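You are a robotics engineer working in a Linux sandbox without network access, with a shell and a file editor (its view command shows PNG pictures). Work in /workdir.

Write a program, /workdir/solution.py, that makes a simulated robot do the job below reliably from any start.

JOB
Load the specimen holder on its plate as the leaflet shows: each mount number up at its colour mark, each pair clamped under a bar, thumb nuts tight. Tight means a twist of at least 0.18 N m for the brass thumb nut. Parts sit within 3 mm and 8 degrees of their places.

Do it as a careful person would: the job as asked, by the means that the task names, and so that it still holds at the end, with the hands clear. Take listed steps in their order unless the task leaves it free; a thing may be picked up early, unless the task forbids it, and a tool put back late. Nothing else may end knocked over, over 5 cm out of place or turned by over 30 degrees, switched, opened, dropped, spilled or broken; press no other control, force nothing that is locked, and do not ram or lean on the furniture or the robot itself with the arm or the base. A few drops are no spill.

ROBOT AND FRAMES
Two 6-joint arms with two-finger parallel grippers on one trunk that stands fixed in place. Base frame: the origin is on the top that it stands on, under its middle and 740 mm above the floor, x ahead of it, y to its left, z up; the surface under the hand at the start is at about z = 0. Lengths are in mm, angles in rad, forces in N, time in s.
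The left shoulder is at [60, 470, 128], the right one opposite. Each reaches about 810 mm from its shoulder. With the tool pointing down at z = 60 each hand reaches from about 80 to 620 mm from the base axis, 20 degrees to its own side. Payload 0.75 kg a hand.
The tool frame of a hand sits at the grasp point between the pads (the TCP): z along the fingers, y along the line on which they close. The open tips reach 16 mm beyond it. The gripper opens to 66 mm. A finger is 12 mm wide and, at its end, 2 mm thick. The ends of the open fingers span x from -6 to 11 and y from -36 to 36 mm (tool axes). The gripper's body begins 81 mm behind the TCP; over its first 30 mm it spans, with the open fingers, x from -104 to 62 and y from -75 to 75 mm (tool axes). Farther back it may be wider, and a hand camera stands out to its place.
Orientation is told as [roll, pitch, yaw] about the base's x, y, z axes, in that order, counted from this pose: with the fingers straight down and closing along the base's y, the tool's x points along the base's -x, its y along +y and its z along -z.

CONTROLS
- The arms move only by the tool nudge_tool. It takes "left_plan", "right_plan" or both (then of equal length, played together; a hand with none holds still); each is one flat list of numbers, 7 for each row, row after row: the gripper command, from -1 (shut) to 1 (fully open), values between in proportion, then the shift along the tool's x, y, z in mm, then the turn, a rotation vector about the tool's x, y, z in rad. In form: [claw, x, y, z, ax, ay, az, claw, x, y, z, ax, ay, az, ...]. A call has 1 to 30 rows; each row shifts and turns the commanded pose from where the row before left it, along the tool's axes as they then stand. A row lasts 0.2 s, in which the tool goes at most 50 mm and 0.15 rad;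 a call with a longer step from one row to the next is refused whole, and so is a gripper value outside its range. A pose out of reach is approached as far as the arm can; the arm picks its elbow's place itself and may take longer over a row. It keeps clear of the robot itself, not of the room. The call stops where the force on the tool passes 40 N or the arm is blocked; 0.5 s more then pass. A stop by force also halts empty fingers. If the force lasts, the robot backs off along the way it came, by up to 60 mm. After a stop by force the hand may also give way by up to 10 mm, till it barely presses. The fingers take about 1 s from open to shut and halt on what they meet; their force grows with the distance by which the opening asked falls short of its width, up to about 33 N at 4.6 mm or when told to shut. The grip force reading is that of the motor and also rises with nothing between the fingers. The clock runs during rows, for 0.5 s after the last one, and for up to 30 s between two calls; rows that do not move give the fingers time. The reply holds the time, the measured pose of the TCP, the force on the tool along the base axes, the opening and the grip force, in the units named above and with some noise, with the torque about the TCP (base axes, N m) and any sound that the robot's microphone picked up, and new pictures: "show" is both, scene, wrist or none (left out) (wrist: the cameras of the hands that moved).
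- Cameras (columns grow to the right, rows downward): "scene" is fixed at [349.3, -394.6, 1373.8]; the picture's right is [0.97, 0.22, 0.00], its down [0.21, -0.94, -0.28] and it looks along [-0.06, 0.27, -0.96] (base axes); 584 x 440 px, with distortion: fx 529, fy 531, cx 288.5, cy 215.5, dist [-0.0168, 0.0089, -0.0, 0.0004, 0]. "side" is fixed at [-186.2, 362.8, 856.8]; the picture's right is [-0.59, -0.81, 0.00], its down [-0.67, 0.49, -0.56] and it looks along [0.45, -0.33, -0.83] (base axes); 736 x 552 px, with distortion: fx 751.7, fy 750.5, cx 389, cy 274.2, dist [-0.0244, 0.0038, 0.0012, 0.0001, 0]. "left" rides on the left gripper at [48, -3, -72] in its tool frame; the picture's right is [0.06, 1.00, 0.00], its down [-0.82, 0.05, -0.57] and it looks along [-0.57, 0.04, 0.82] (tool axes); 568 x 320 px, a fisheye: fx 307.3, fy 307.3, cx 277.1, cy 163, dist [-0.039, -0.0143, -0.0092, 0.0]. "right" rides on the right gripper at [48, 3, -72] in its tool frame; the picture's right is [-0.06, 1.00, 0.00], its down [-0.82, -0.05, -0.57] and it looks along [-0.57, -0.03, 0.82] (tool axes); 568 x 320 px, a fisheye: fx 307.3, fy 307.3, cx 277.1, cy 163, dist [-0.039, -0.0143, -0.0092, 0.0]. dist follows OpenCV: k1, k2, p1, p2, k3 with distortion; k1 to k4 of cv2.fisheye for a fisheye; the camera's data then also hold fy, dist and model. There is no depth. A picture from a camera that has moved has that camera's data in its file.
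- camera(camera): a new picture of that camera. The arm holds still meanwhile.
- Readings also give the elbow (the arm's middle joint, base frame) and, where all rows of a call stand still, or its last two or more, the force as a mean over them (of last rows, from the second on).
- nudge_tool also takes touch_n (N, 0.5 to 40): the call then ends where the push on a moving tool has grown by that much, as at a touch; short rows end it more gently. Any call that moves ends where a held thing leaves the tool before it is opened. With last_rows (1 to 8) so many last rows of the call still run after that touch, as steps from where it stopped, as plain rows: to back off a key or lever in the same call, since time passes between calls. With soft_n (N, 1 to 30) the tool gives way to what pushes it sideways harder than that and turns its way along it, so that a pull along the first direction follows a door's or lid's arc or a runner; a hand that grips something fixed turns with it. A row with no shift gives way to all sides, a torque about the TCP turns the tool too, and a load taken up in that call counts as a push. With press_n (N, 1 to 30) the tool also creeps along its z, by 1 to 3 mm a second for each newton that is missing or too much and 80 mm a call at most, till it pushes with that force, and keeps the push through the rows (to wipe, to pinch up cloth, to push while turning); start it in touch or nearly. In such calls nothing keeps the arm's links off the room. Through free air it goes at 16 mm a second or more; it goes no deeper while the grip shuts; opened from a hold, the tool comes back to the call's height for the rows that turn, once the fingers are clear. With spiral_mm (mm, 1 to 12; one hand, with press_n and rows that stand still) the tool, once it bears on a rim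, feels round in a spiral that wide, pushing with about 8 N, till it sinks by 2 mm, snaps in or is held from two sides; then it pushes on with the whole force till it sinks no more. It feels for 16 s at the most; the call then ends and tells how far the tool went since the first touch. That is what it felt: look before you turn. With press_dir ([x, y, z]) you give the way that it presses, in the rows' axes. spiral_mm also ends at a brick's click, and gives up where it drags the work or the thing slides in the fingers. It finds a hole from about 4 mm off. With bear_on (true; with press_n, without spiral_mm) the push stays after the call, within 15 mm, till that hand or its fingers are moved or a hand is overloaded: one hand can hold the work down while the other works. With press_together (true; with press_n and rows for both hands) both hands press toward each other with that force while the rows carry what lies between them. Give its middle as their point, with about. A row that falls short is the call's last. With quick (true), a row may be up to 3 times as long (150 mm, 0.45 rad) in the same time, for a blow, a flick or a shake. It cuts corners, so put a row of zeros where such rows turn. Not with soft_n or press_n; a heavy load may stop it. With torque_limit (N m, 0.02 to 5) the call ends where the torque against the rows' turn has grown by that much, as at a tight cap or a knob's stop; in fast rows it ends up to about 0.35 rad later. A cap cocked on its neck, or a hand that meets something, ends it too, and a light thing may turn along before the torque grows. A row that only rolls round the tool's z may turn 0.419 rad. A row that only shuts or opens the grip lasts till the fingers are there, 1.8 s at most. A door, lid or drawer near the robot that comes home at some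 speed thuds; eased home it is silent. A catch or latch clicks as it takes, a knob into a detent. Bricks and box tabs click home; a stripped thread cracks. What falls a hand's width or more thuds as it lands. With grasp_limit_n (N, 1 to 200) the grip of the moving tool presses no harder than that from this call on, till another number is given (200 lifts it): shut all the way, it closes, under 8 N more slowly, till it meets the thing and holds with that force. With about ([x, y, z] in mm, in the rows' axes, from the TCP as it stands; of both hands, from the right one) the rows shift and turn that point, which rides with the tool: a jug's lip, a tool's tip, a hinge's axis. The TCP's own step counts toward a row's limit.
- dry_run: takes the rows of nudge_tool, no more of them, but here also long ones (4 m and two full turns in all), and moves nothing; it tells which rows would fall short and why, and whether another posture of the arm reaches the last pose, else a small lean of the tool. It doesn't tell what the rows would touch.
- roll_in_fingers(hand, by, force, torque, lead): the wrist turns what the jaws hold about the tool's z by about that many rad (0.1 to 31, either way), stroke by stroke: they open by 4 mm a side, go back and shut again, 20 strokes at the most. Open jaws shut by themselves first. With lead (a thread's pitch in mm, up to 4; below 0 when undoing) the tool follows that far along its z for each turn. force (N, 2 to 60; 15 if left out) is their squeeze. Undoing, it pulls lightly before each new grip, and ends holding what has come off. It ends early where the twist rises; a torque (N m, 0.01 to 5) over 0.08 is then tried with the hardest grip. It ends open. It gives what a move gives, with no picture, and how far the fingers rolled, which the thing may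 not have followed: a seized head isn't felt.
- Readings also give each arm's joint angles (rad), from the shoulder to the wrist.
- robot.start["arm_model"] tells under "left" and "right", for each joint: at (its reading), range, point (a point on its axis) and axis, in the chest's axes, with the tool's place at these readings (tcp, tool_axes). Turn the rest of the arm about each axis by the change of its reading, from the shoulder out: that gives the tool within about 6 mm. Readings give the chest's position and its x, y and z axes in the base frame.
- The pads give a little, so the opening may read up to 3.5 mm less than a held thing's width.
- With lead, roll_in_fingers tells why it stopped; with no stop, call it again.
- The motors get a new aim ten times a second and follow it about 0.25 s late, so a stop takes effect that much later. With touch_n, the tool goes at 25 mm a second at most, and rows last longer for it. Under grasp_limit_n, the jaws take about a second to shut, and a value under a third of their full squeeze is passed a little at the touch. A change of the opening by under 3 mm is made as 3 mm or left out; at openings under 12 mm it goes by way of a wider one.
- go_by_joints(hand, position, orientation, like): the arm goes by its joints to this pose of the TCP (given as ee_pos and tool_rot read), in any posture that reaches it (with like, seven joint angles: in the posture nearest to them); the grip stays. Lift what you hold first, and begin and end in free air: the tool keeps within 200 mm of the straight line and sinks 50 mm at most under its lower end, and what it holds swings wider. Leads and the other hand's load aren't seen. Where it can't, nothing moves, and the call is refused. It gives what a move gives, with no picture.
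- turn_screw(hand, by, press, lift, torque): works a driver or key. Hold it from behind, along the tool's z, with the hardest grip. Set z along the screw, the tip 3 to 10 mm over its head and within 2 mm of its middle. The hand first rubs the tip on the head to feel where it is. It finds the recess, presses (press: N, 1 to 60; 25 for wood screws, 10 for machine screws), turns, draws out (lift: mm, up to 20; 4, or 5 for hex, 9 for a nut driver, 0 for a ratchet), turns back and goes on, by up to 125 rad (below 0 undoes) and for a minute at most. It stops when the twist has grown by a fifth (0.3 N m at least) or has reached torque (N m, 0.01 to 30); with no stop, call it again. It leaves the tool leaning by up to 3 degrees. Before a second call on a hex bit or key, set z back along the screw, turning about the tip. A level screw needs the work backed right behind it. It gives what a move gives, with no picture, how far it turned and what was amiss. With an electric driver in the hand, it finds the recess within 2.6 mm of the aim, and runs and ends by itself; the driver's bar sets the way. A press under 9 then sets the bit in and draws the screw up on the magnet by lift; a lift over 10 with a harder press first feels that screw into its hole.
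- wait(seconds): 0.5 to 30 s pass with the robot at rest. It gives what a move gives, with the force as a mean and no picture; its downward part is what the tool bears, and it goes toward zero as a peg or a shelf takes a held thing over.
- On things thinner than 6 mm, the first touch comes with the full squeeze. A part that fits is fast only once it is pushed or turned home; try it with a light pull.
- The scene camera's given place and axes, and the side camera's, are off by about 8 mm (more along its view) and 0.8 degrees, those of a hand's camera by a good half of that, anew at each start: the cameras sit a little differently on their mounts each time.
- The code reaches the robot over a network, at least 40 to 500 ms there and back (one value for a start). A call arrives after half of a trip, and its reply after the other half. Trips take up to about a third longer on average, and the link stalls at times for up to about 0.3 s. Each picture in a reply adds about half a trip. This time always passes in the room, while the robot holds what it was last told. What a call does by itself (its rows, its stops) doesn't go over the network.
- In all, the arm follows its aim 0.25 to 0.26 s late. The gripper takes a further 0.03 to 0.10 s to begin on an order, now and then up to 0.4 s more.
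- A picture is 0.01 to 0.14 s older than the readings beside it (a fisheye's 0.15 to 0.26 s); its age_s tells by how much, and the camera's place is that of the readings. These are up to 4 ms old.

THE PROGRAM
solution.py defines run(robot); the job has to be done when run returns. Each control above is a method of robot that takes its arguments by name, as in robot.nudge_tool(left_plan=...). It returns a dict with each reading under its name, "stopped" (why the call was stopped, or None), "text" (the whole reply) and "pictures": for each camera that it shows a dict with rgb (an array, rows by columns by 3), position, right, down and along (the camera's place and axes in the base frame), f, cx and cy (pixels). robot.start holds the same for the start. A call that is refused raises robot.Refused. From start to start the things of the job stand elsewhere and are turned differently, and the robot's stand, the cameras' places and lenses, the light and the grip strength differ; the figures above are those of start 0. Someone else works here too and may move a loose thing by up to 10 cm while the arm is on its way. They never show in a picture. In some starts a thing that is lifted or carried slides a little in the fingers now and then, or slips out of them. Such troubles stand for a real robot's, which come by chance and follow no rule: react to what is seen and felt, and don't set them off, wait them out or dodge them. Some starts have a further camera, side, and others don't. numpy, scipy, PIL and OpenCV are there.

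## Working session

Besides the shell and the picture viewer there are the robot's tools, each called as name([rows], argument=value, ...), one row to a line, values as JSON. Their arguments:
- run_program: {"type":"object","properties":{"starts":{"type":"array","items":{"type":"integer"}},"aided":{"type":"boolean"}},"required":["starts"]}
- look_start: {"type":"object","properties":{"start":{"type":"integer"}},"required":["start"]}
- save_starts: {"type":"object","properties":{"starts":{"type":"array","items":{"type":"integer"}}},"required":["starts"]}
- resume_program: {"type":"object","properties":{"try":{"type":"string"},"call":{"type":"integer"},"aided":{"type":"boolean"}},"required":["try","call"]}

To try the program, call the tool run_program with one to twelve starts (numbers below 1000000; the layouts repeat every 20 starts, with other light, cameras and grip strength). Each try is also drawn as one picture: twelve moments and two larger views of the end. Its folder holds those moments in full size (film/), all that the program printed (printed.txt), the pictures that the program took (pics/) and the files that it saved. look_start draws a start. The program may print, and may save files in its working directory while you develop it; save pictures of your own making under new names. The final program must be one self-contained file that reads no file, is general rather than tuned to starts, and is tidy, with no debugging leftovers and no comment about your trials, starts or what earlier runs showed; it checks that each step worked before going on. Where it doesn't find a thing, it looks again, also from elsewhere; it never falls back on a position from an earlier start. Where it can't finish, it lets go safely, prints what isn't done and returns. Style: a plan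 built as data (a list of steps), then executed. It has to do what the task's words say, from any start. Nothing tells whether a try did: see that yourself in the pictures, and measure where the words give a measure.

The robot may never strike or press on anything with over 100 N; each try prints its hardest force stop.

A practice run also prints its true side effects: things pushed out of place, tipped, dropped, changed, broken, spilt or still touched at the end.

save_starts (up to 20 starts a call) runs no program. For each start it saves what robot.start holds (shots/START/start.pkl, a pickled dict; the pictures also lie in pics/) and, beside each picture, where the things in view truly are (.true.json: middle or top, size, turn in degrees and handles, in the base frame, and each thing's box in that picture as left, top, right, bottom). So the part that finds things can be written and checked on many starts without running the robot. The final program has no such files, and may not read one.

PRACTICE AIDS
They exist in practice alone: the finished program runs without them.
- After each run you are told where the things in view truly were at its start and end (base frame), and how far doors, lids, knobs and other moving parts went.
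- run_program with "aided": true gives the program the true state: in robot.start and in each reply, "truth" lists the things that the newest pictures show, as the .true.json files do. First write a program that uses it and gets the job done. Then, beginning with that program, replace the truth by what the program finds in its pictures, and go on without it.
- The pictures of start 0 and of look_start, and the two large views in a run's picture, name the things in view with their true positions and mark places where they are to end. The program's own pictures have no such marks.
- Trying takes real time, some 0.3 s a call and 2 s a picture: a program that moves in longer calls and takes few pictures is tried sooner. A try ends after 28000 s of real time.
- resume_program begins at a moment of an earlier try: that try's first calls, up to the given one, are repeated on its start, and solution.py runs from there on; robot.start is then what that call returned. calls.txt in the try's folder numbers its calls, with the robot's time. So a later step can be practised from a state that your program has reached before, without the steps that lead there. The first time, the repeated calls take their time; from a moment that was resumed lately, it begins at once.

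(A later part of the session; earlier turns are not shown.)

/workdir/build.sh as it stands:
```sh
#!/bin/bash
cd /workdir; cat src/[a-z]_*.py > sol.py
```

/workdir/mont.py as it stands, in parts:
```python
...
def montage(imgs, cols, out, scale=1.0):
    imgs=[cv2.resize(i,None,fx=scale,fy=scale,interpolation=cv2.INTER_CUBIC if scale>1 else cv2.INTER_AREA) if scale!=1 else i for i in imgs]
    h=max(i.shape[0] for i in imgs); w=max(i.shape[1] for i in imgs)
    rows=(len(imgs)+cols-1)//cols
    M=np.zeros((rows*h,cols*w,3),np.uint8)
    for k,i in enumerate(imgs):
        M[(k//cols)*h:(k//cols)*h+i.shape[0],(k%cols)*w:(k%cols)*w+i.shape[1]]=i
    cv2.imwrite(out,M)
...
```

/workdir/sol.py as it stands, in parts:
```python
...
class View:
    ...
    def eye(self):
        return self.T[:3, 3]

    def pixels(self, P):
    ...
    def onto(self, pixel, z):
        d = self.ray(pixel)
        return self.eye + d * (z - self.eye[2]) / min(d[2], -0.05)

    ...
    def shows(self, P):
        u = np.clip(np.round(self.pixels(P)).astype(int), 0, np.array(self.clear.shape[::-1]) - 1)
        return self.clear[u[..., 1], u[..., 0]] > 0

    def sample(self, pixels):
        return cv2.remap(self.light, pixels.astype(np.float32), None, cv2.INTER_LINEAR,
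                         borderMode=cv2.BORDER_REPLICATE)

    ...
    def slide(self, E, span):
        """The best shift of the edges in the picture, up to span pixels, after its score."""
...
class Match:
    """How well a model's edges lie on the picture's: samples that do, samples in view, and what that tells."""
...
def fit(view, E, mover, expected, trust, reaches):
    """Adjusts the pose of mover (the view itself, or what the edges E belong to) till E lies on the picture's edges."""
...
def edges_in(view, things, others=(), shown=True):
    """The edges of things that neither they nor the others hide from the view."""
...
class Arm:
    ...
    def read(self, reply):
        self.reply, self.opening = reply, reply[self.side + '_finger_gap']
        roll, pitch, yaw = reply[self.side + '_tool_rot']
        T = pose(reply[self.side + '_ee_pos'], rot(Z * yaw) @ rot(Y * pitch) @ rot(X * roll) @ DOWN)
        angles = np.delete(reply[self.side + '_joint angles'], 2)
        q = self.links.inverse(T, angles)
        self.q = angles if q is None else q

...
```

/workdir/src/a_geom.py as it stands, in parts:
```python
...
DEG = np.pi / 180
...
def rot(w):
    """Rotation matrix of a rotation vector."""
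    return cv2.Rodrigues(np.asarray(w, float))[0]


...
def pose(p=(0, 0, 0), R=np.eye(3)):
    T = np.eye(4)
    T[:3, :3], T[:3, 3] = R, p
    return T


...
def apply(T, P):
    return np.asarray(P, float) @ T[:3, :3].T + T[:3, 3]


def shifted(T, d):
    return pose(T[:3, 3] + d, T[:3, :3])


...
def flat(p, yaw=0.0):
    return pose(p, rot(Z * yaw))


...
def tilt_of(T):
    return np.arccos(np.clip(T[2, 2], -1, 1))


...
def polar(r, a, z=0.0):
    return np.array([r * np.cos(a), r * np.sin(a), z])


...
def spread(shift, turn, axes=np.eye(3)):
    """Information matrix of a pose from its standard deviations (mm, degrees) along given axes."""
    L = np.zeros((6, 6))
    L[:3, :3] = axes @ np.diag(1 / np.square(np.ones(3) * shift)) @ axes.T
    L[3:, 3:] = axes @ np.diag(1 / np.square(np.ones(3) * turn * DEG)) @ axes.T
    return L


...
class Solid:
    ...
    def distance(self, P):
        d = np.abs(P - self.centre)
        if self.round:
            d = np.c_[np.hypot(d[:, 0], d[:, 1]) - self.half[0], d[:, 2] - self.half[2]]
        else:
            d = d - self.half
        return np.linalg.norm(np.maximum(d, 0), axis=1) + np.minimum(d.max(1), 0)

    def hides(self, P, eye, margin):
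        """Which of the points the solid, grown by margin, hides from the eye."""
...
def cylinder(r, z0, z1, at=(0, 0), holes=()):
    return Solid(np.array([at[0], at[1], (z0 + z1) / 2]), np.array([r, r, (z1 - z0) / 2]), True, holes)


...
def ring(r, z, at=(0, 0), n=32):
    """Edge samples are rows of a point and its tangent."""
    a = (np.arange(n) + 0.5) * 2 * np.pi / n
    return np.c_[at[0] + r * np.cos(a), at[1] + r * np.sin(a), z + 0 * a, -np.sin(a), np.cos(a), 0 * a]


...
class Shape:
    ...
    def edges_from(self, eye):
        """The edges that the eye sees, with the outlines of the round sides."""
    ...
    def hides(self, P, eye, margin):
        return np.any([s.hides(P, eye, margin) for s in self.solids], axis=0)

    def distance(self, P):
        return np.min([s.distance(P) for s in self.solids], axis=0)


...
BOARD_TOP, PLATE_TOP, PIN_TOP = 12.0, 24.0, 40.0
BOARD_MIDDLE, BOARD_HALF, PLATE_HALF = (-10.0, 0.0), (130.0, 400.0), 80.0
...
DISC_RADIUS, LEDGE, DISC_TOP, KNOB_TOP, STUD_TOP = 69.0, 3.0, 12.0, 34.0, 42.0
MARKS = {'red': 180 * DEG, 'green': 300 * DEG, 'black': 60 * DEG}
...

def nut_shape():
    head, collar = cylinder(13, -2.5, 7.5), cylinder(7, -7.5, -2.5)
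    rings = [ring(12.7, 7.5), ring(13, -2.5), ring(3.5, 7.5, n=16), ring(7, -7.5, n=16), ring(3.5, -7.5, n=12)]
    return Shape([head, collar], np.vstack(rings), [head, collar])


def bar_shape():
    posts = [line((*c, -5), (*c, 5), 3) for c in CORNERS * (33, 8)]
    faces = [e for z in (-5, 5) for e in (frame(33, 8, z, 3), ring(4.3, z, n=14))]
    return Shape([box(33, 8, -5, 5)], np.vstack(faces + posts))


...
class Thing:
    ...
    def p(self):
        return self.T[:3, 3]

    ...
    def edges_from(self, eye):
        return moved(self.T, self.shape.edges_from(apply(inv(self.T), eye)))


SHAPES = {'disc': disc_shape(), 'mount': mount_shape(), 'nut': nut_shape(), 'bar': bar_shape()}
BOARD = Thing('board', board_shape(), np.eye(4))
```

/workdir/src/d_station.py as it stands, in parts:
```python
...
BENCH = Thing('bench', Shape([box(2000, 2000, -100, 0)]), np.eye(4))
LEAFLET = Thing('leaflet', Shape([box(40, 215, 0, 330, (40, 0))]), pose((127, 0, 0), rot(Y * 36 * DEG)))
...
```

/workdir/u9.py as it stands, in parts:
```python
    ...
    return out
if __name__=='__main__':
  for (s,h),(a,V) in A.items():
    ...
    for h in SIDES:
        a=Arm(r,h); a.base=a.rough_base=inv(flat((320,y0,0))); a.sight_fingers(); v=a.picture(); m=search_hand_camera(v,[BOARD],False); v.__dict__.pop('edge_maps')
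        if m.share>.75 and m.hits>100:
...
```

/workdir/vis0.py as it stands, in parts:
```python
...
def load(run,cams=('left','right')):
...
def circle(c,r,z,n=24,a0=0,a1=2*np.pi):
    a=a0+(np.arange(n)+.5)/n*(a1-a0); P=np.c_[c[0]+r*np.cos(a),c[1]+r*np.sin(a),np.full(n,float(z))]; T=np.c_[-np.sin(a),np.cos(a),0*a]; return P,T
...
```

View /workdir/v/m.png

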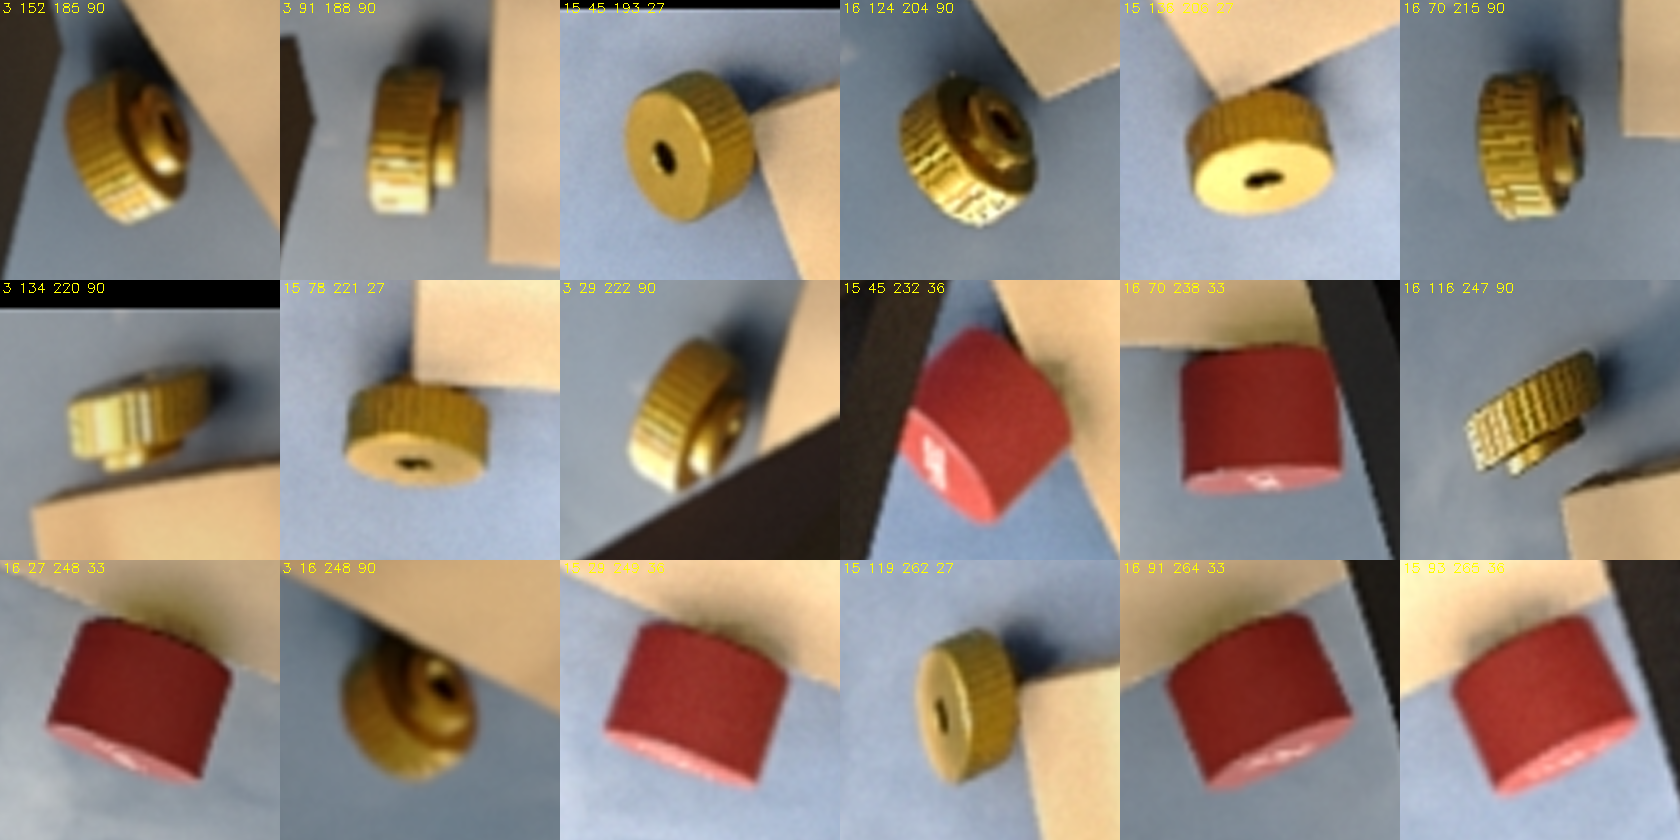

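```bash
cd /workdir; python3 - <<'E'
s=open('src/a_geom.py').read()
a=s.index('def nut_shape'); b=s.index('def bar_shape')
s=s[:a]+'''def nut_shape():
    head, collar = cylinder(13, -3.5, 7.5), cylinder(7.7, -7.5, -3.5)
    rings = [ring(12.7, 7.5), ring(13, -3.5), ring(3.3, 7.5, n=16), ring(7.7, -7.5, n=16), ring(3.5, -7.5, n=12)]
    return Shape([head, collar], np.vstack(rings), [head, collar])


'''+s[b:]
open('src/a_geom.py','w').write(s)
E
mv src/d_station.py src/e_station.py
cat > src/d_parts.py <<'E'


# ---------------------------------------------------------------- finding the parts

# Tests on a colour's logarithms against the board's wood: red over green, blue over green, and brightness.
TINTS = {
    'red': lambda r, b, l: (r > 0.5) & (b > -0.7),
    'green': lambda r, b, l: (r < -0.35) & (b < np.minimum(0.4, -0.3 - r)),
    'black': lambda r, b, l: (abs(r + 0.25) < 0.2) & (b > 0.2) & (b < 0.9) & (l < 0.1) | (l < -2.1) & (abs(r) < 0.45),
    'brass': lambda r, b, l: (b < -0.7) & (r > -0.2) & (r < 0.75) & (l > -2.6) | (l > 0.5) & (b < 0.45),
    'steel': lambda r, b, l: (abs(r + 0.3) < 0.25) & (b > 0.25) & (b < 0.9) & (l > -1.2),
}
SORTS = [('disc', 'steel'), ('mount', 'red'), ('mount', 'green'), ('mount', 'black'), ('bar', 'black'), ('nut', 'brass')]
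WOOD = np.array([(x, y, BOARD_TOP) for x in range(-112, 116, 8) for y in range(-392, 393, 8)])


def in_sight(view, P, things, margin):
    shown = view.shows(P)
    for thing in things:
        shown[shown] = ~thing.hides(P[shown], view.eye, margin)
    return shown


def wood_colour(view, things):
    """The logarithm of the board's colour in this view, or None if it shows too little of it."""
    P = WOOD[np.abs(WOOD[:, :2]).max(1) > PLATE_HALF + 12]
    P = P[in_sight(view, P, [BOARD], -0.3) & in_sight(view, P, things, 3) & (np.linalg.norm(P - view.eye, axis=1) < 350)]
    return np.median(np.log(view.sample(view.pixels(P[None]))[0] + 0.003), axis=0) if len(P) > 30 else None


def tinted(view, P, colour):
    """Which of the points (an array of rows of them) show that colour."""
    red, green, blue = np.moveaxis(np.log(view.sample(view.pixels(P)) + 0.003) - view.wood, -1, 0)
    return TINTS[colour](red - green, blue - green, (red + green + blue) / 3)


def has_colour(view, thing, others):
    """Whether a thing shows its colour inside its edges and, if it is the disc, its marks where they belong."""
    if thing.kind == 'disc':
        patch = np.array(list(itertools.product((-3, 0, 3), (-7, 0, 7), (DISC_TOP,))))
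        shares = []
        for colour, angle in MARKS.items():
            P = apply(thing.T @ flat(polar(60, angle), angle), patch)
            P = P[in_sight(view, P, others, 1) & in_sight(view, P, [thing], -0.3)]
            if len(P) > 3 and colour != 'black':
                shares.append(tinted(view, P[None], colour).mean())
        return not shares or np.mean(shares) > 0.5
    P = thing.p + 0.78 * (edges_in(view, [thing], others)[:, :3] - thing.p)
    return len(P) > 0 and tinted(view, P[None], thing.colour).mean() > 0.45


def sizes(kind):
    """The radius of the ball round a part's origin that holds it."""
    return {'disc': 72.0, 'mount': 19.0, 'bar': 34.0, 'nut': 15.0}[kind]


def align(view, thing, others, trust, span):
    """Moves a thing to where the view shows it, within span pixels, and tells how well it fits there."""
    E = edges_in(view, [thing], others)
    if len(E) < 15:
        return Match()
    if span:
        thing.T = shifted(thing.T, view.onto(view.pixels(thing.p) + view.slide(E, span)[1], thing.p[2]) - thing.p)
    expected = thing.T
    fit(view, edges_in(view, [thing], others), thing, expected, trust, (5, 4, 3))
    return fit(view, edges_in(view, [thing], others), thing, expected, trust, (3, 2, 2))


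def drop(thing, supports):
    """How far a thing can sink straight down before it meets one of the supports (negative: must rise)."""
    P = apply(thing.T, thing.shape.edges[:, :3])
    if thing.kind == 'disc':
        P = apply(thing.T, ring(DISC_RADIUS, 0)[:, :3])
    steps = np.arange(-40, 80, 1.0)
    P = (P[None] - steps[:, None, None] * Z).reshape(-1, 3)
    touches = np.min([s.distance(P) for s in supports], axis=0).reshape(len(steps), -1).min(1) <= 0.01
    return steps[touches.argmax()]


def postures(kind):
    """The ways in which a part may lie, roughly; the usual ones first."""
    turned = lambda yaws, tilts, axis: [rot(Z * a * DEG) @ rot(axis * t * DEG) for t in tilts for a in yaws]
    if kind == 'disc':
        return turned(range(0, 360, 6), (0,), X), []
    if kind == 'bar':
        return turned(range(0, 180, 10), (0,), X), turned(range(0, 180, 10), (90,), X) + turned(range(0, 360, 15), (25,), Y)
    tilts = (30, 60, 90) if kind == 'mount' else (30, 60, 90, 120, 150)
    return [np.eye(3)], turned(range(0, 360, 30), tilts, Y) + [rot(Y * np.pi)] * (kind == 'nut')


def recognise(view, kind, colour, pixel, supports, others):
    """The part of that sort which the view shows near the pixel, or None."""
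    best, best_score = None, 0
    for turns in postures(kind):
        tried = []
        for R in turns:
            thing = Thing(kind, SHAPES[kind], pose(view.onto(pixel, 25), R), colour)
            if not tried or kind != 'disc':
                height = thing.p[2] - drop(thing, supports)
            thing.T = pose(view.onto(pixel, height), R)
            span = int(4 + 0.55 * sizes(kind) * view.f[0] / np.linalg.norm(thing.p - view.eye))
            E = edges_in(view, [thing])
            if len(E) > 25:
                score, shift = view.slide(E, min(span, 44))
                thing.T = pose(view.onto(pixel + shift, height), R)
                tried.append((score / len(E) ** 0.5, thing))
        for _, thing in sorted(tried, key=lambda t: -t[0])[:6]:
            match = align(view, thing, others, spread(8, 15), 0)
            score = match.share - 0.002 * (tilt_of(thing.T) > 10 * DEG) * 25
            if score > best_score and match.hits > 25 and has_colour(view, thing, others):
                best, best_score = thing, score
        if best_score > 0.8:
            break
    return (best, best_score) if best_score > 0.6 else (None, best_score)


def blobs(view, colour, size, hiding):
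    """Pixels at the middles of patches of that colour and about that size (mm) over the board and round it."""
    x, y = np.meshgrid(np.arange(-230, 190, 2.0), np.arange(-250, 251, 2.0) + np.clip(view.eye[1], -270, 270))
    P = np.dstack([x, y, np.full_like(x, 26)])
    near = np.hypot(x - view.eye[0], y - view.eye[1]) < 1.2 * (view.eye[2] - 26)
    near[near] = in_sight(view, P[near], hiding, 2)
    density = cv2.GaussianBlur((tinted(view, P, colour) & near).astype(np.float32), (0, 0), size / 7)
    peaks = (density > 0.4) & (density >= cv2.dilate(density, np.ones((int(size / 2) | 1,) * 2)))
    return view.pixels(P[peaks][np.argsort(-density[peaks])][:8])
E
./build.sh
cat > u12.py <<'E'
from u9 import *
import sys
VS=pickle.load(open('VS.pkl','rb')); bad=[]; st={}; t0=time.time()
def crop(v,p,txt,th=None,r=32):
    d=np.linalg.norm(p-v.eye); u=v.pixels(p); s=100/(r*307/d)
    im=cv2.warpAffine(v.rgb[...,::-1],np.array([[s,0,100-s*u[0]],[0,s,100-s*u[1]]]),(200,200),flags=cv2.INTER_CUBIC); cv2.putText(im,txt,(2,12),0,.4,(0,255,255))
    if th is not None:
        for w in (v.pixels(edges_in(v,[th])[:,:3])-u)*s+100: cv2.circle(im,(int(w[0]),int(w[1])),1,(255,255,0),-1)
    return im
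if __name__=='__main__':
  for v in VS[:156:int(sys.argv[1])]:
    v.wood=wood_colour(v,v.things)
    if v.wood is None: continue
    found=[]
    for kind,col in SORTS:
        hid=[LEAFLET]+found
        for u in blobs(v,col,{'disc':100,'bar':22}.get(kind,26),hid):
            if any(f.hides(v.onto(u,0)[None],v.eye,0)[0] for f in found): continue
            th,sc=recognise(v,kind,col,u,[BENCH,BOARD],found)
            if th is None: continue
            found.append(th); th.sc=sc
    for th in found:
        c=[t for t in v.things if t.kind==th.kind and t.colour in('',th.colour) and np.linalg.norm(t.p-th.p)<15]
        if not c: bad.append(crop(v,th.p,f'FP {th.kind} {th.colour} {th.sc:.2f} {v.s}/{v.n}',th)); continue
        t=c[0]; t.got=1; e=np.r_[th.p-t.p,tilt_of(th.T)/DEG-t.tilt,th.sc]; st.setdefault(th.kind+('T' if t.tilt else ''),[]).append(e)
        if np.linalg.norm(e[:3])>7 or abs(e[3])>12: bad.append(crop(v,th.p,f'{e[:4].round()} {th.sc:.2f}',th,sizes(th.kind)*1.7))
    for t in v.things:
        E=t.edges_from(v.eye)
        if not hasattr(t,'got') and v.shows(E[:,:3]).mean()>.85 and np.hypot(*(t.p-v.eye)[:2])<1.1*(v.eye[2]-26): bad.append(crop(v,t.p,f'MISS {t.kind} {v.s}/{v.n}',None,sizes(t.kind)*1.7))
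    v.__dict__.pop('edge_maps',None)
  for k,e in st.items(): print(k,len(e),np.median(e,0),np.std(e,0))
  print(len(bad),time.time()-t0)
  if bad: montage(bad[:40],8,'v/m.png')
E
python3 u12.py 2
```

```text
mount 80 [ 0.24 -0.3  -2.05  1.12  0.97] [1.21 2.06 1.85 2.45 0.03]
disc 18 [-0.84  0.33  1.41  0.2   0.88] [0.38 0.54 0.27 0.08 0.04]
bar 42 [-0.13  0.94 -2.73  4.24  0.87] [2.15 3.36 3.63 4.62 0.09]
nut 28 [-0.24 -0.56  1.08  2.39  0.91] [1.16 1.26 2.89 3.59 0.05]
nutT 4 [-1.32 -0.56  3.2  -1.37  0.77] [1.46 0.57 1.67 1.66 0.05]
mountT 9 [ 1.27 -0.34 -0.82 -0.03  0.89] [ 1.94  2.19  3.08 15.55  0.05]
200 212.51853680610657
```

View /workdir/v/m.png

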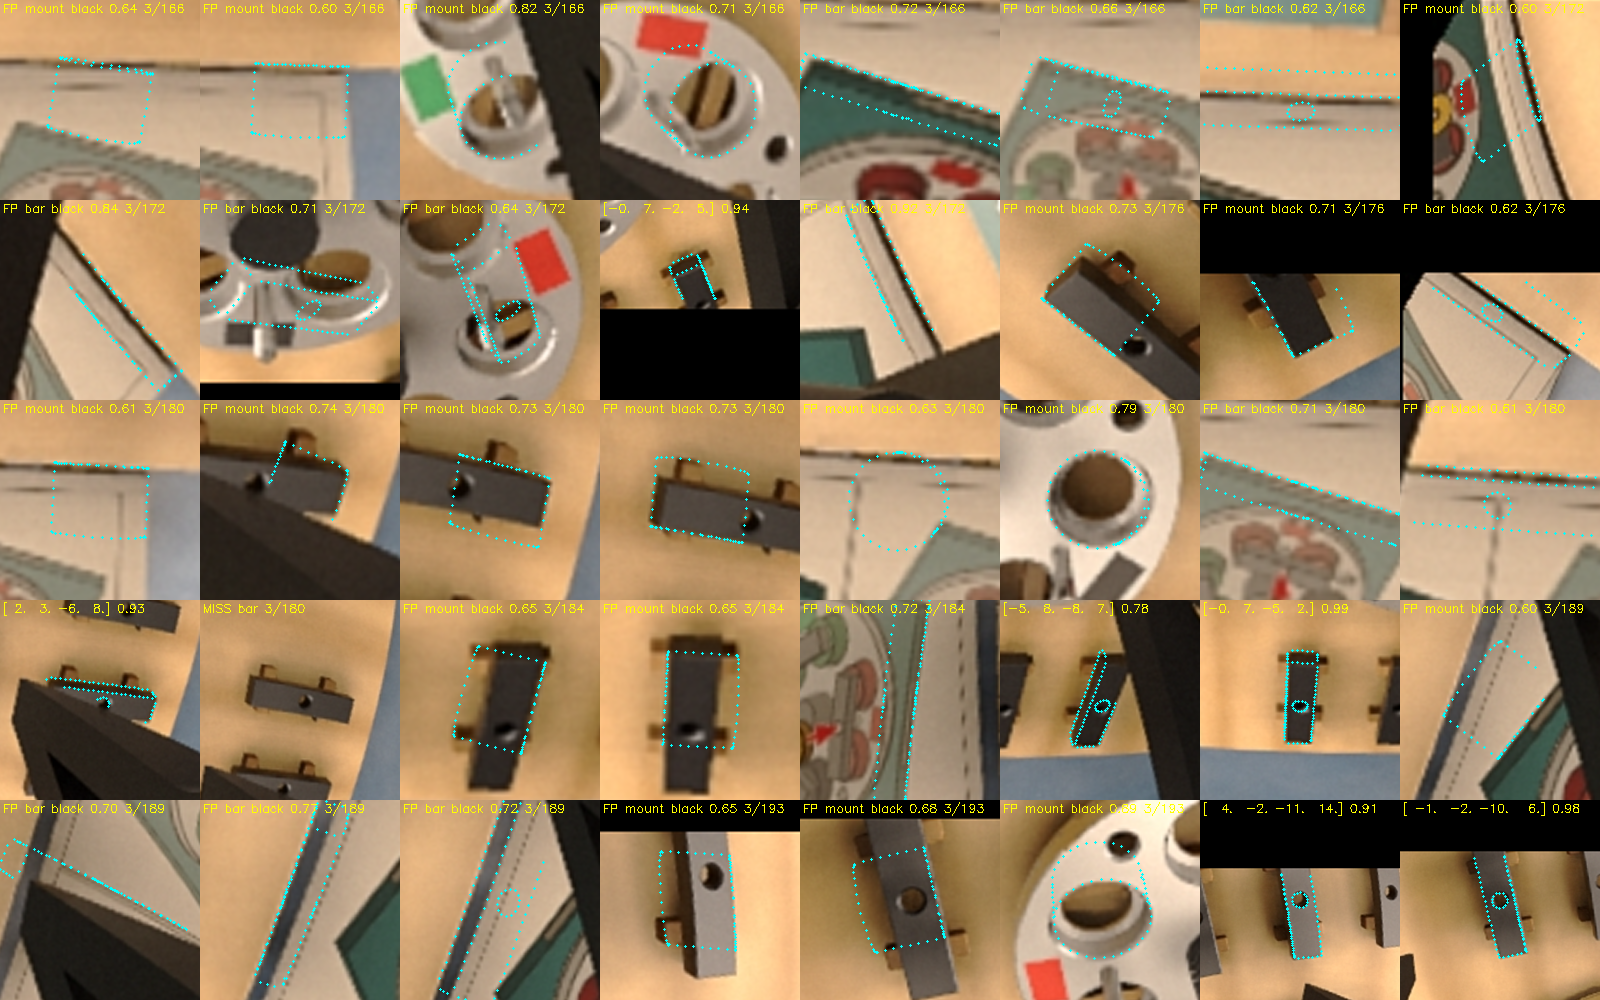

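```bash
cd /workdir && ls && wc -l src/*.py && cat src/a_geom.py src/b_view.py
```

```text
A.pkl
VS.pkl
__pycache__
ba.pkl
build.sh
dev.py
exp_cal.py
kin.py
mont.py
pics
plot.py
rec.py
runs
shots
sol.py
solution.py
src
start0
t1.py
t10.py
t2.py
t3.py
t4.py
t5.py
t6.py
t7.py
t8.py
t9.py
u1.py
u10.py
u11.py
u12.py
u2.py
u3.py
u4.py
u5.py
u6.py
u7.py
u8.py
u9.py
v
vis0.py
  269 src/a_geom.py
  171 src/b_view.py
  287 src/c_arm.py
  125 src/d_parts.py
   43 src/e_station.py
  895 total
import itertools
from dataclasses import dataclass, field
from functools import cached_property

import cv2
import numpy as np

cv2.setNumThreads(1)


# ---------------------------------------------------------------- poses

X, Y, Z = np.eye(3)
DEG = np.pi / 180


def unit(v):
    return v / (np.linalg.norm(v, axis=-1, keepdims=True) + 1e-12)


def rot(w):
    """Rotation matrix of a rotation vector."""
    return cv2.Rodrigues(np.asarray(w, float))[0]


def rotvec(R):
    """Rotation vector of a rotation matrix."""
    w = np.array([R[2, 1] - R[1, 2], R[0, 2] - R[2, 0], R[1, 0] - R[0, 1]]) / 2
    sin, cos = np.linalg.norm(w), (np.trace(R) - 1) / 2
    if sin < 1e-4 and cos < 0:
        return cv2.Rodrigues(np.ascontiguousarray(R))[0].ravel()
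    return w * (np.arctan2(sin, cos) / sin if sin > 1e-12 else 1.0)


def pose(p=(0, 0, 0), R=np.eye(3)):
    T = np.eye(4)
    T[:3, :3], T[:3, 3] = R, p
    return T


def from_axes(p, axes):
    """Pose from three axes that are given with few digits."""
    u, _, vt = np.linalg.svd(np.array(axes, float).T)
    return pose(p, u @ vt)


def inv(T):
    return pose(-T[:3, :3].T @ T[:3, 3], T[:3, :3].T)


def apply(T, P):
    return np.asarray(P, float) @ T[:3, :3].T + T[:3, 3]


def shifted(T, d):
    return pose(T[:3, 3] + d, T[:3, :3])


def nudged(T, x):
    """T shifted by x[:3] and turned about its own origin by x[3:], in the outer axes."""
    return pose(T[:3, 3] + x[:3], rot(x[3:]) @ T[:3, :3])


def gap(A, B):
    """The x for which nudged(B, x) is A."""
    return np.r_[A[:3, 3] - B[:3, 3], rotvec(A[:3, :3] @ B[:3, :3].T)]


def flat(p, yaw=0.0):
    return pose(p, rot(Z * yaw))


def yaw_of(T):
    return np.arctan2(T[1, 0], T[0, 0])


def tilt_of(T):
    return np.arccos(np.clip(T[2, 2], -1, 1))


def wrap(a, period=2 * np.pi):
    return (a + period / 2) % period - period / 2


def polar(r, a, z=0.0):
    return np.array([r * np.cos(a), r * np.sin(a), z])


DOWN = np.diag([-1.0, 1.0, -1.0])


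def hand_pose(p, yaw=0.0, lean=0.0):
    """Tool pose with the fingers down, leaning by `lean` about the line on which they close."""
    return pose(p, rot(Z * yaw) @ rot(Y * lean) @ DOWN)


def spread(shift, turn, axes=np.eye(3)):
    """Information matrix of a pose from its standard deviations (mm, degrees) along given axes."""
    L = np.zeros((6, 6))
    L[:3, :3] = axes @ np.diag(1 / np.square(np.ones(3) * shift)) @ axes.T
    L[3:, 3:] = axes @ np.diag(1 / np.square(np.ones(3) * turn * DEG)) @ axes.T
    return L


# ---------------------------------------------------------------- shapes

@dataclass
class Solid:
    """An upright box or cylinder in its part's frame, with round holes (x, y, radius)."""
    centre: np.ndarray
    half: np.ndarray
    round: bool
    holes: tuple = ()

    def distance(self, P):
        d = np.abs(P - self.centre)
        if self.round:
            d = np.c_[np.hypot(d[:, 0], d[:, 1]) - self.half[0], d[:, 2] - self.half[2]]
        else:
            d = d - self.half
        return np.linalg.norm(np.maximum(d, 0), axis=1) + np.minimum(d.max(1), 0)

    def hides(self, P, eye, margin):
        """Which of the points the solid, grown by margin, hides from the eye."""
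        o, d, half = P - self.centre, eye - P + 1e-9, self.half + margin
        a, b = (-half - o) / d, (half - o) / d
        t0, t1 = np.maximum(np.minimum(a, b).max(1), 0), np.minimum(np.maximum(a, b).min(1), 1)
        if self.round:
            dd, od = (d[:, :2] ** 2).sum(1), (o[:, :2] * d[:, :2]).sum(1)
            root = np.sqrt(np.maximum(od ** 2 - dd * ((o[:, :2] ** 2).sum(1) - half[0] ** 2), 0))
            t0, t1 = np.maximum(t0, (-od - root) / dd), np.minimum(t1, (-od + root) / dd)
        hidden = t1 > t0
        for x, y, r in self.holes:
            ends = [np.hypot(*(P[:, :2] + t[:, None] * d[:, :2] - (x, y)).T) for t in (t0, t1)]
            hidden &= np.maximum(*ends) > r - margin
        return hidden


def cylinder(r, z0, z1, at=(0, 0), holes=()):
    return Solid(np.array([at[0], at[1], (z0 + z1) / 2]), np.array([r, r, (z1 - z0) / 2]), True, holes)


def box(hx, hy, z0, z1, at=(0, 0), holes=()):
    return Solid(np.array([at[0], at[1], (z0 + z1) / 2]), np.array([hx, hy, (z1 - z0) / 2]), False, holes)


def ring(r, z, at=(0, 0), n=32):
    """Edge samples are rows of a point and its tangent."""
    a = (np.arange(n) + 0.5) * 2 * np.pi / n
    return np.c_[at[0] + r * np.cos(a), at[1] + r * np.sin(a), z + 0 * a, -np.sin(a), np.cos(a), 0 * a]


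def line(a, b, step):
    a, b = np.array(a, float), np.array(b, float)
    n = max(2, round(np.linalg.norm(b - a) / step))
    t = (np.arange(n)[:, None] + 1) / (n + 1)
    return np.c_[a + t * (b - a), np.tile(unit(b - a), (n, 1))]


CORNERS = np.array([(-1, -1), (1, -1), (1, 1), (-1, 1)])


def frame(hx, hy, z, step, at=(0, 0)):
    c = np.c_[CORNERS * (hx, hy) + at, np.full(4, z)]
    return np.vstack([line(c[i - 1], c[i], step) for i in range(4)])


def moved(T, edges):
    return np.c_[apply(T, edges[:, :3]), edges[:, 3:] @ T[:3, :3].T]


@dataclass
class Shape:
    solids: list
    edges: np.ndarray = field(default_factory=lambda: np.zeros((0, 6)))
    outlined: list = field(default_factory=list)

    def edges_from(self, eye):
        """The edges that the eye sees, with the outlines of the round sides."""
        E = [self.edges]
        for s in self.outlined:
            dx, dy = (eye - s.centre)[:2]
            if np.hypot(dx, dy) > 1.5 * s.half[0]:
                for side in (-1, 1):
                    p = s.centre + polar(s.half[0], np.arctan2(dy, dx) + side * np.arccos(s.half[0] / np.hypot(dx, dy)))
                    E.append(line(p - Z * s.half[2], p + Z * s.half[2], 3))
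        E = np.vstack(E)
        return E[~self.hides(E[:, :3], eye, -0.3)]

    def hides(self, P, eye, margin):
        return np.any([s.hides(P, eye, margin) for s in self.solids], axis=0)

    def distance(self, P):
        return np.min([s.distance(P) for s in self.solids], axis=0)


# The work's frame has its origin on the bench under the middle of the loading plate, x away from the robot.
BOARD_TOP, PLATE_TOP, PIN_TOP = 12.0, 24.0, 40.0
BOARD_MIDDLE, BOARD_HALF, PLATE_HALF = (-10.0, 0.0), (130.0, 400.0), 80.0
PINS = [polar(58, a * DEG) for a in (0, 120)]

# Heights on the disc count from its underside.
DISC_RADIUS, LEDGE, DISC_TOP, KNOB_TOP, STUD_TOP = 69.0, 3.0, 12.0, 34.0, 42.0
MARKS = {'red': 180 * DEG, 'green': 300 * DEG, 'black': 60 * DEG}
POCKETS = {c: [polar(45, a + s * 30 * DEG) for s in (-1, 1)] for c, a in MARKS.items()}
STUDS = {c: polar(39, a) for c, a in MARKS.items()}


def board_shape():
    pins = [cylinder(4, PLATE_TOP, PIN_TOP - 3, p) for p in PINS]
    solids = [box(*BOARD_HALF, 0, BOARD_TOP, BOARD_MIDDLE), box(PLATE_HALF, PLATE_HALF, BOARD_TOP, PLATE_TOP)]
    edges = [frame(*np.subtract(BOARD_HALF, 0.4), BOARD_TOP, 7, BOARD_MIDDLE),
             frame(PLATE_HALF - 0.45, PLATE_HALF - 0.45, PLATE_TOP, 4)]
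    return Shape(solids + pins, np.vstack(edges), pins)


def disc_shape():
    pockets = [p for pair in POCKETS.values() for p in pair]
    holes = tuple((p[0], p[1], 16.0) for p in pockets)
    knob = cylinder(12, DISC_TOP, KNOB_TOP)
    studs = [cylinder(3, DISC_TOP, STUD_TOP - 1, p) for p in STUDS.values()]
    edges = [ring(DISC_RADIUS + 0.2, DISC_TOP, n=120), ring(12, KNOB_TOP)]
    edges += [ring(16.7, DISC_TOP, p, 20) for p in pockets] + [ring(12, LEDGE, p, 20) for p in pockets]
    edges += [ring(5.2, DISC_TOP, p, 8) for p in PINS]
    edges += [moved(flat(polar(60, a), a), frame(6, 11, DISC_TOP, 2.5)) for a in MARKS.values()]
    return Shape([cylinder(DISC_RADIUS, 0, DISC_TOP, holes=holes), knob] + studs, np.vstack(edges), [knob] + studs)


def mount_shape():
    body = cylinder(15, -11, 11)
    return Shape([body], np.vstack([ring(15, 11), ring(15, -11)]), [body])


def nut_shape():
    head, collar = cylinder(13, -3.5, 7.5), cylinder(7.7, -7.5, -3.5)
    rings = [ring(12.7, 7.5), ring(13, -3.5), ring(3.3, 7.5, n=16), ring(7.7, -7.5, n=16), ring(3.5, -7.5, n=12)]
    return Shape([head, collar], np.vstack(rings), [head, collar])


def bar_shape():
    posts = [line((*c, -5), (*c, 5), 3) for c in CORNERS * (33, 8)]
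    faces = [e for z in (-5, 5) for e in (frame(33, 8, z, 3), ring(4.3, z, n=14))]
    return Shape([box(33, 8, -5, 5)], np.vstack(faces + posts))


@dataclass(eq=False)
class Thing:
    kind: str
    shape: Shape
    T: np.ndarray
    colour: str = ''

    @property
    def p(self):
        return self.T[:3, 3]

    def distance(self, P):
        return self.shape.distance(apply(inv(self.T), P))

    def hides(self, P, eye, margin):
        back = inv(self.T)
        return self.shape.hides(apply(back, P), apply(back, eye), margin)

    def edges_from(self, eye):
        return moved(self.T, self.shape.edges_from(apply(inv(self.T), eye)))


SHAPES = {'disc': disc_shape(), 'mount': mount_shape(), 'nut': nut_shape(), 'bar': bar_shape()}
BOARD = Thing('board', board_shape(), np.eye(4))


# ---------------------------------------------------------------- pictures

class View:
    """A picture, its lens and the pose T of its camera."""

    def __init__(self, picture, T):
        self.rgb, self.T = picture['rgb'], T
        self.f = np.array([picture['f'], picture.get('fy', picture['f'])])
        self.c = np.array([picture['cx'], picture['cy']])
        self.k = np.array(picture.get('dist', np.zeros(5)))
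        self.fisheye = picture.get('model') == 'fisheye'
        self.light = cv2.GaussianBlur((self.rgb.astype(np.float32) / 255) ** 2.2, (0, 0), 0.7)
        self.clear = np.zeros(self.rgb.shape[:2], np.uint8)
        self.clear[4:-4, 4:-4] = 1
        if self.fisheye:
            self.clear &= cv2.circle(np.zeros_like(self.clear), self.c.astype(int), int(self.f[0]), 1, -1)

    @property
    def eye(self):
        return self.T[:3, 3]

    def pixels(self, P):
        x, y, z = np.moveaxis((P - self.eye) @ self.T[:3, :3], -1, 0)
        k = self.k
        if self.fisheye:
            r = np.hypot(x, y) + 1e-9
            t = np.minimum(np.arctan2(r, z), 1.25)
            s = t * np.polyval([k[3], k[2], k[1], k[0], 1], t * t) / r
            u = x * s, y * s
        else:
            x, y = (np.clip(a / np.maximum(z, 1), -1.5, 1.5) for a in (x, y))
            r2 = x * x + y * y
            s = np.polyval([k[4], k[1], k[0], 1], r2)
            u = (x * s + 2 * k[2] * x * y + k[3] * (r2 + 2 * x * x),
                 y * s + 2 * k[3] * x * y + k[2] * (r2 + 2 * y * y))
        return np.stack(u, -1) * self.f + self.c

    def ray(self, pixel):
        u = (np.asarray(pixel, float) - self.c) / self.f
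        r = t = np.linalg.norm(u) + 1e-9
        for _ in range(8):
            t = min(1.25, r / np.polyval(np.r_[self.k[3::-1] if self.fisheye else self.k[1::-1], 1], t * t))
        return self.T[:3, :3] @ unit(np.r_[u / r * (np.tan(t) if self.fisheye else t), 1])

    def onto(self, pixel, z):
        d = self.ray(pixel)
        return self.eye + d * (z - self.eye[2]) / min(d[2], -0.05)

    def cover(self, outline):
        """Marks what lies behind a polygon in space as hidden."""
        P = np.vstack([np.linspace(a, b, 20) for a, b in zip(outline, np.roll(outline, -1, 0))])
        polygon = [np.round(self.pixels(P)).astype(np.int32)]
        cv2.fillPoly(self.clear, polygon, 0)
        cv2.polylines(self.clear, polygon, True, 0, 5)

    def shows(self, P):
        u = np.clip(np.round(self.pixels(P)).astype(int), 0, np.array(self.clear.shape[::-1]) - 1)
        return self.clear[u[..., 1], u[..., 0]] > 0

    def sample(self, pixels):
        return cv2.remap(self.light, pixels.astype(np.float32), None, cv2.INTER_LINEAR,
                         borderMode=cv2.BORDER_REPLICATE)

    def across(self, E):
        """Pixels of edge samples and the directions across them."""
        u = self.pixels(E[:, :3])
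        t = unit(self.pixels(E[:, :3] + 0.05 * E[:, 3:]) - u)
        return u, np.c_[-t[:, 1], t[:, 0]]

    def offsets(self, E, reach):
        """For each edge sample: pixels across it per mm, how far off the picture's edge is, and if there is one."""
        u, n = self.across(E)
        s = np.arange(-reach - 1, reach + 1.01, 0.5)
        profile = self.sample(u[:, None] + s[:, None] * n[:, None])
        gain = 116 * (profile.mean(1, keepdims=True) + 0.01) ** -0.545
        slope = np.linalg.norm((profile[:, 2:] - profile[:, :-2]) * gain, axis=2)
        before, here, after, s = slope[:, :-2], slope[:, 1:-1], slope[:, 2:], s[2:-2]
        merit = here * (here >= np.maximum(before, after)) * np.exp(-0.5 * (s / (0.8 * reach)) ** 2)
        best = np.arange(len(E)), merit.argmax(1)
        bend = before[best] - 2 * here[best] + after[best] - 1e-9
        d = s[best[1]] + 0.5 * np.clip(0.5 * (before[best] - after[best]) / bend, -1, 1)
        g = np.stack([((self.pixels(E[:, :3] + 0.05 * e) - u) * n).sum(1) / 0.05 for e in np.eye(3)], 1)
        return g, d, (merit[best] > 0) & (here[best] > 5)

    @cached_property
    def edge_maps(self):
        """How much each pixel looks like an edge, for eight directions, with a blank border."""
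        image = 16 * np.sqrt(cv2.GaussianBlur(self.rgb.astype(np.float32), (0, 0), 0.7) + 10)
        gx, gy = cv2.Sobel(image, cv2.CV_32F, 1, 0) / 8, cv2.Sobel(image, cv2.CV_32F, 0, 1) / 8
        xx, xy, yy = (gx * gx).sum(2), (gx * gy).sum(2), (gy * gy).sum(2)
        turns = [(float(np.cos(k * np.pi / 8)), float(np.sin(k * np.pi / 8))) for k in range(8)]
        slopes = [np.sqrt(np.maximum(xx * c * c + 2 * xy * c * s + yy * s * s, 0)) for c, s in turns]
        maps = []
        for k in range(8):
            m = cv2.dilate(np.clip((slopes[k] - 1.5 * slopes[k - 4]) / 12, 0, 1), np.ones((3, 3)))
            maps.append(np.pad((cv2.GaussianBlur(m, (0, 0), 1.5) - 0.2) * self.clear, BORDER))
        return np.array(maps)

    def slide(self, E, span):
        """The best shift of the edges in the picture, up to span pixels, after its score."""
        u, n = self.across(E)
        k = np.round(np.arctan2(n[:, 1], n[:, 0]) / (np.pi / 8)).astype(int) % 8
        windows = np.lib.stride_tricks.sliding_window_view(self.edge_maps, (2 * span + 1,) * 2, axis=(1, 2))
        u = np.round(u).astype(int) + BORDER - span
        inside = np.all((u >= 0) & (u < windows.shape[2:0:-1]), axis=1)
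        scores = windows[k[inside], u[inside, 1], u[inside, 0]].sum(0)
        row, column = np.unravel_index(scores.argmax(), scores.shape)
        return scores[row, column], np.array([column, row]) - span


BORDER = 90


@dataclass
class Match:
    """How well a model's edges lie on the picture's: samples that do, samples in view, and what that tells."""
    hits: int = 0
    tried: int = 0
    information: np.ndarray = None

    @property
    def share(self):
        return self.hits / max(self.tried, 1)


def fit(view, E, mover, expected, trust, reaches):
    """Adjusts the pose of mover (the view itself, or what the edges E belong to) till E lies on the picture's edges."""
    if len(E) < 8:
        return Match()
    start = mover.T
    for reach in reaches:
        now = E if mover is view else moved(mover.T @ inv(start), E)
        g, d, found = view.offsets(now, reach)
        J = np.c_[g, np.cross(now[:, :3] - mover.T[:3, 3], g)] * (-1 if mover is view else 1)
        x = np.zeros(6)
        for _ in range(4):
            w = found / (1 + ((d - J @ x) / (0.25 * reach)) ** 2)
            H = J.T @ (J * w[:, None])
            x = np.linalg.solve(H + trust, J.T @ (w * d) + trust @ gap(expected, mover.T))
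        mover.T = nudged(mover.T, x)
    return Match(int(np.sum(found & (np.abs(d - J @ x) < 1))), len(E), H)


def edges_in(view, things, others=(), shown=True):
    """The edges of things that neither they nor the others hide from the view."""
    parts = []
    for thing in things:
        E = thing.edges_from(view.eye)
        E = E[view.shows(E[:, :3])] if shown else E
        for other in {*things, *others} - {thing}:
            E = E[~other.hides(E[:, :3], view.eye, -0.3)]
        parts.append(E)
    return np.vstack(parts)


def search_camera(view, things, steps, span):
    """Takes the best of the given changes of the camera's pose, each with the best change of its aim."""
    start, E, tried = view.T, edges_in(view, things, shown=False), []
    for step in steps:
        view.T = step(start)
        score, (du, dv) = view.slide(E, span)
        tried.append((score, view.T @ pose(R=rot([dv / view.f[1], -du / view.f[0], 0]))))
    view.T = max(tried, key=lambda t: t[0])[1]


def locate_camera(view, things, others, trust, reaches=(6, 5, 4)):
    expected = view.T
    fit(view, edges_in(view, things, others), view, expected, trust, reaches)
    return fit(view, edges_in(view, things, others), view, expected, trust, (3, 2, 2))
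```

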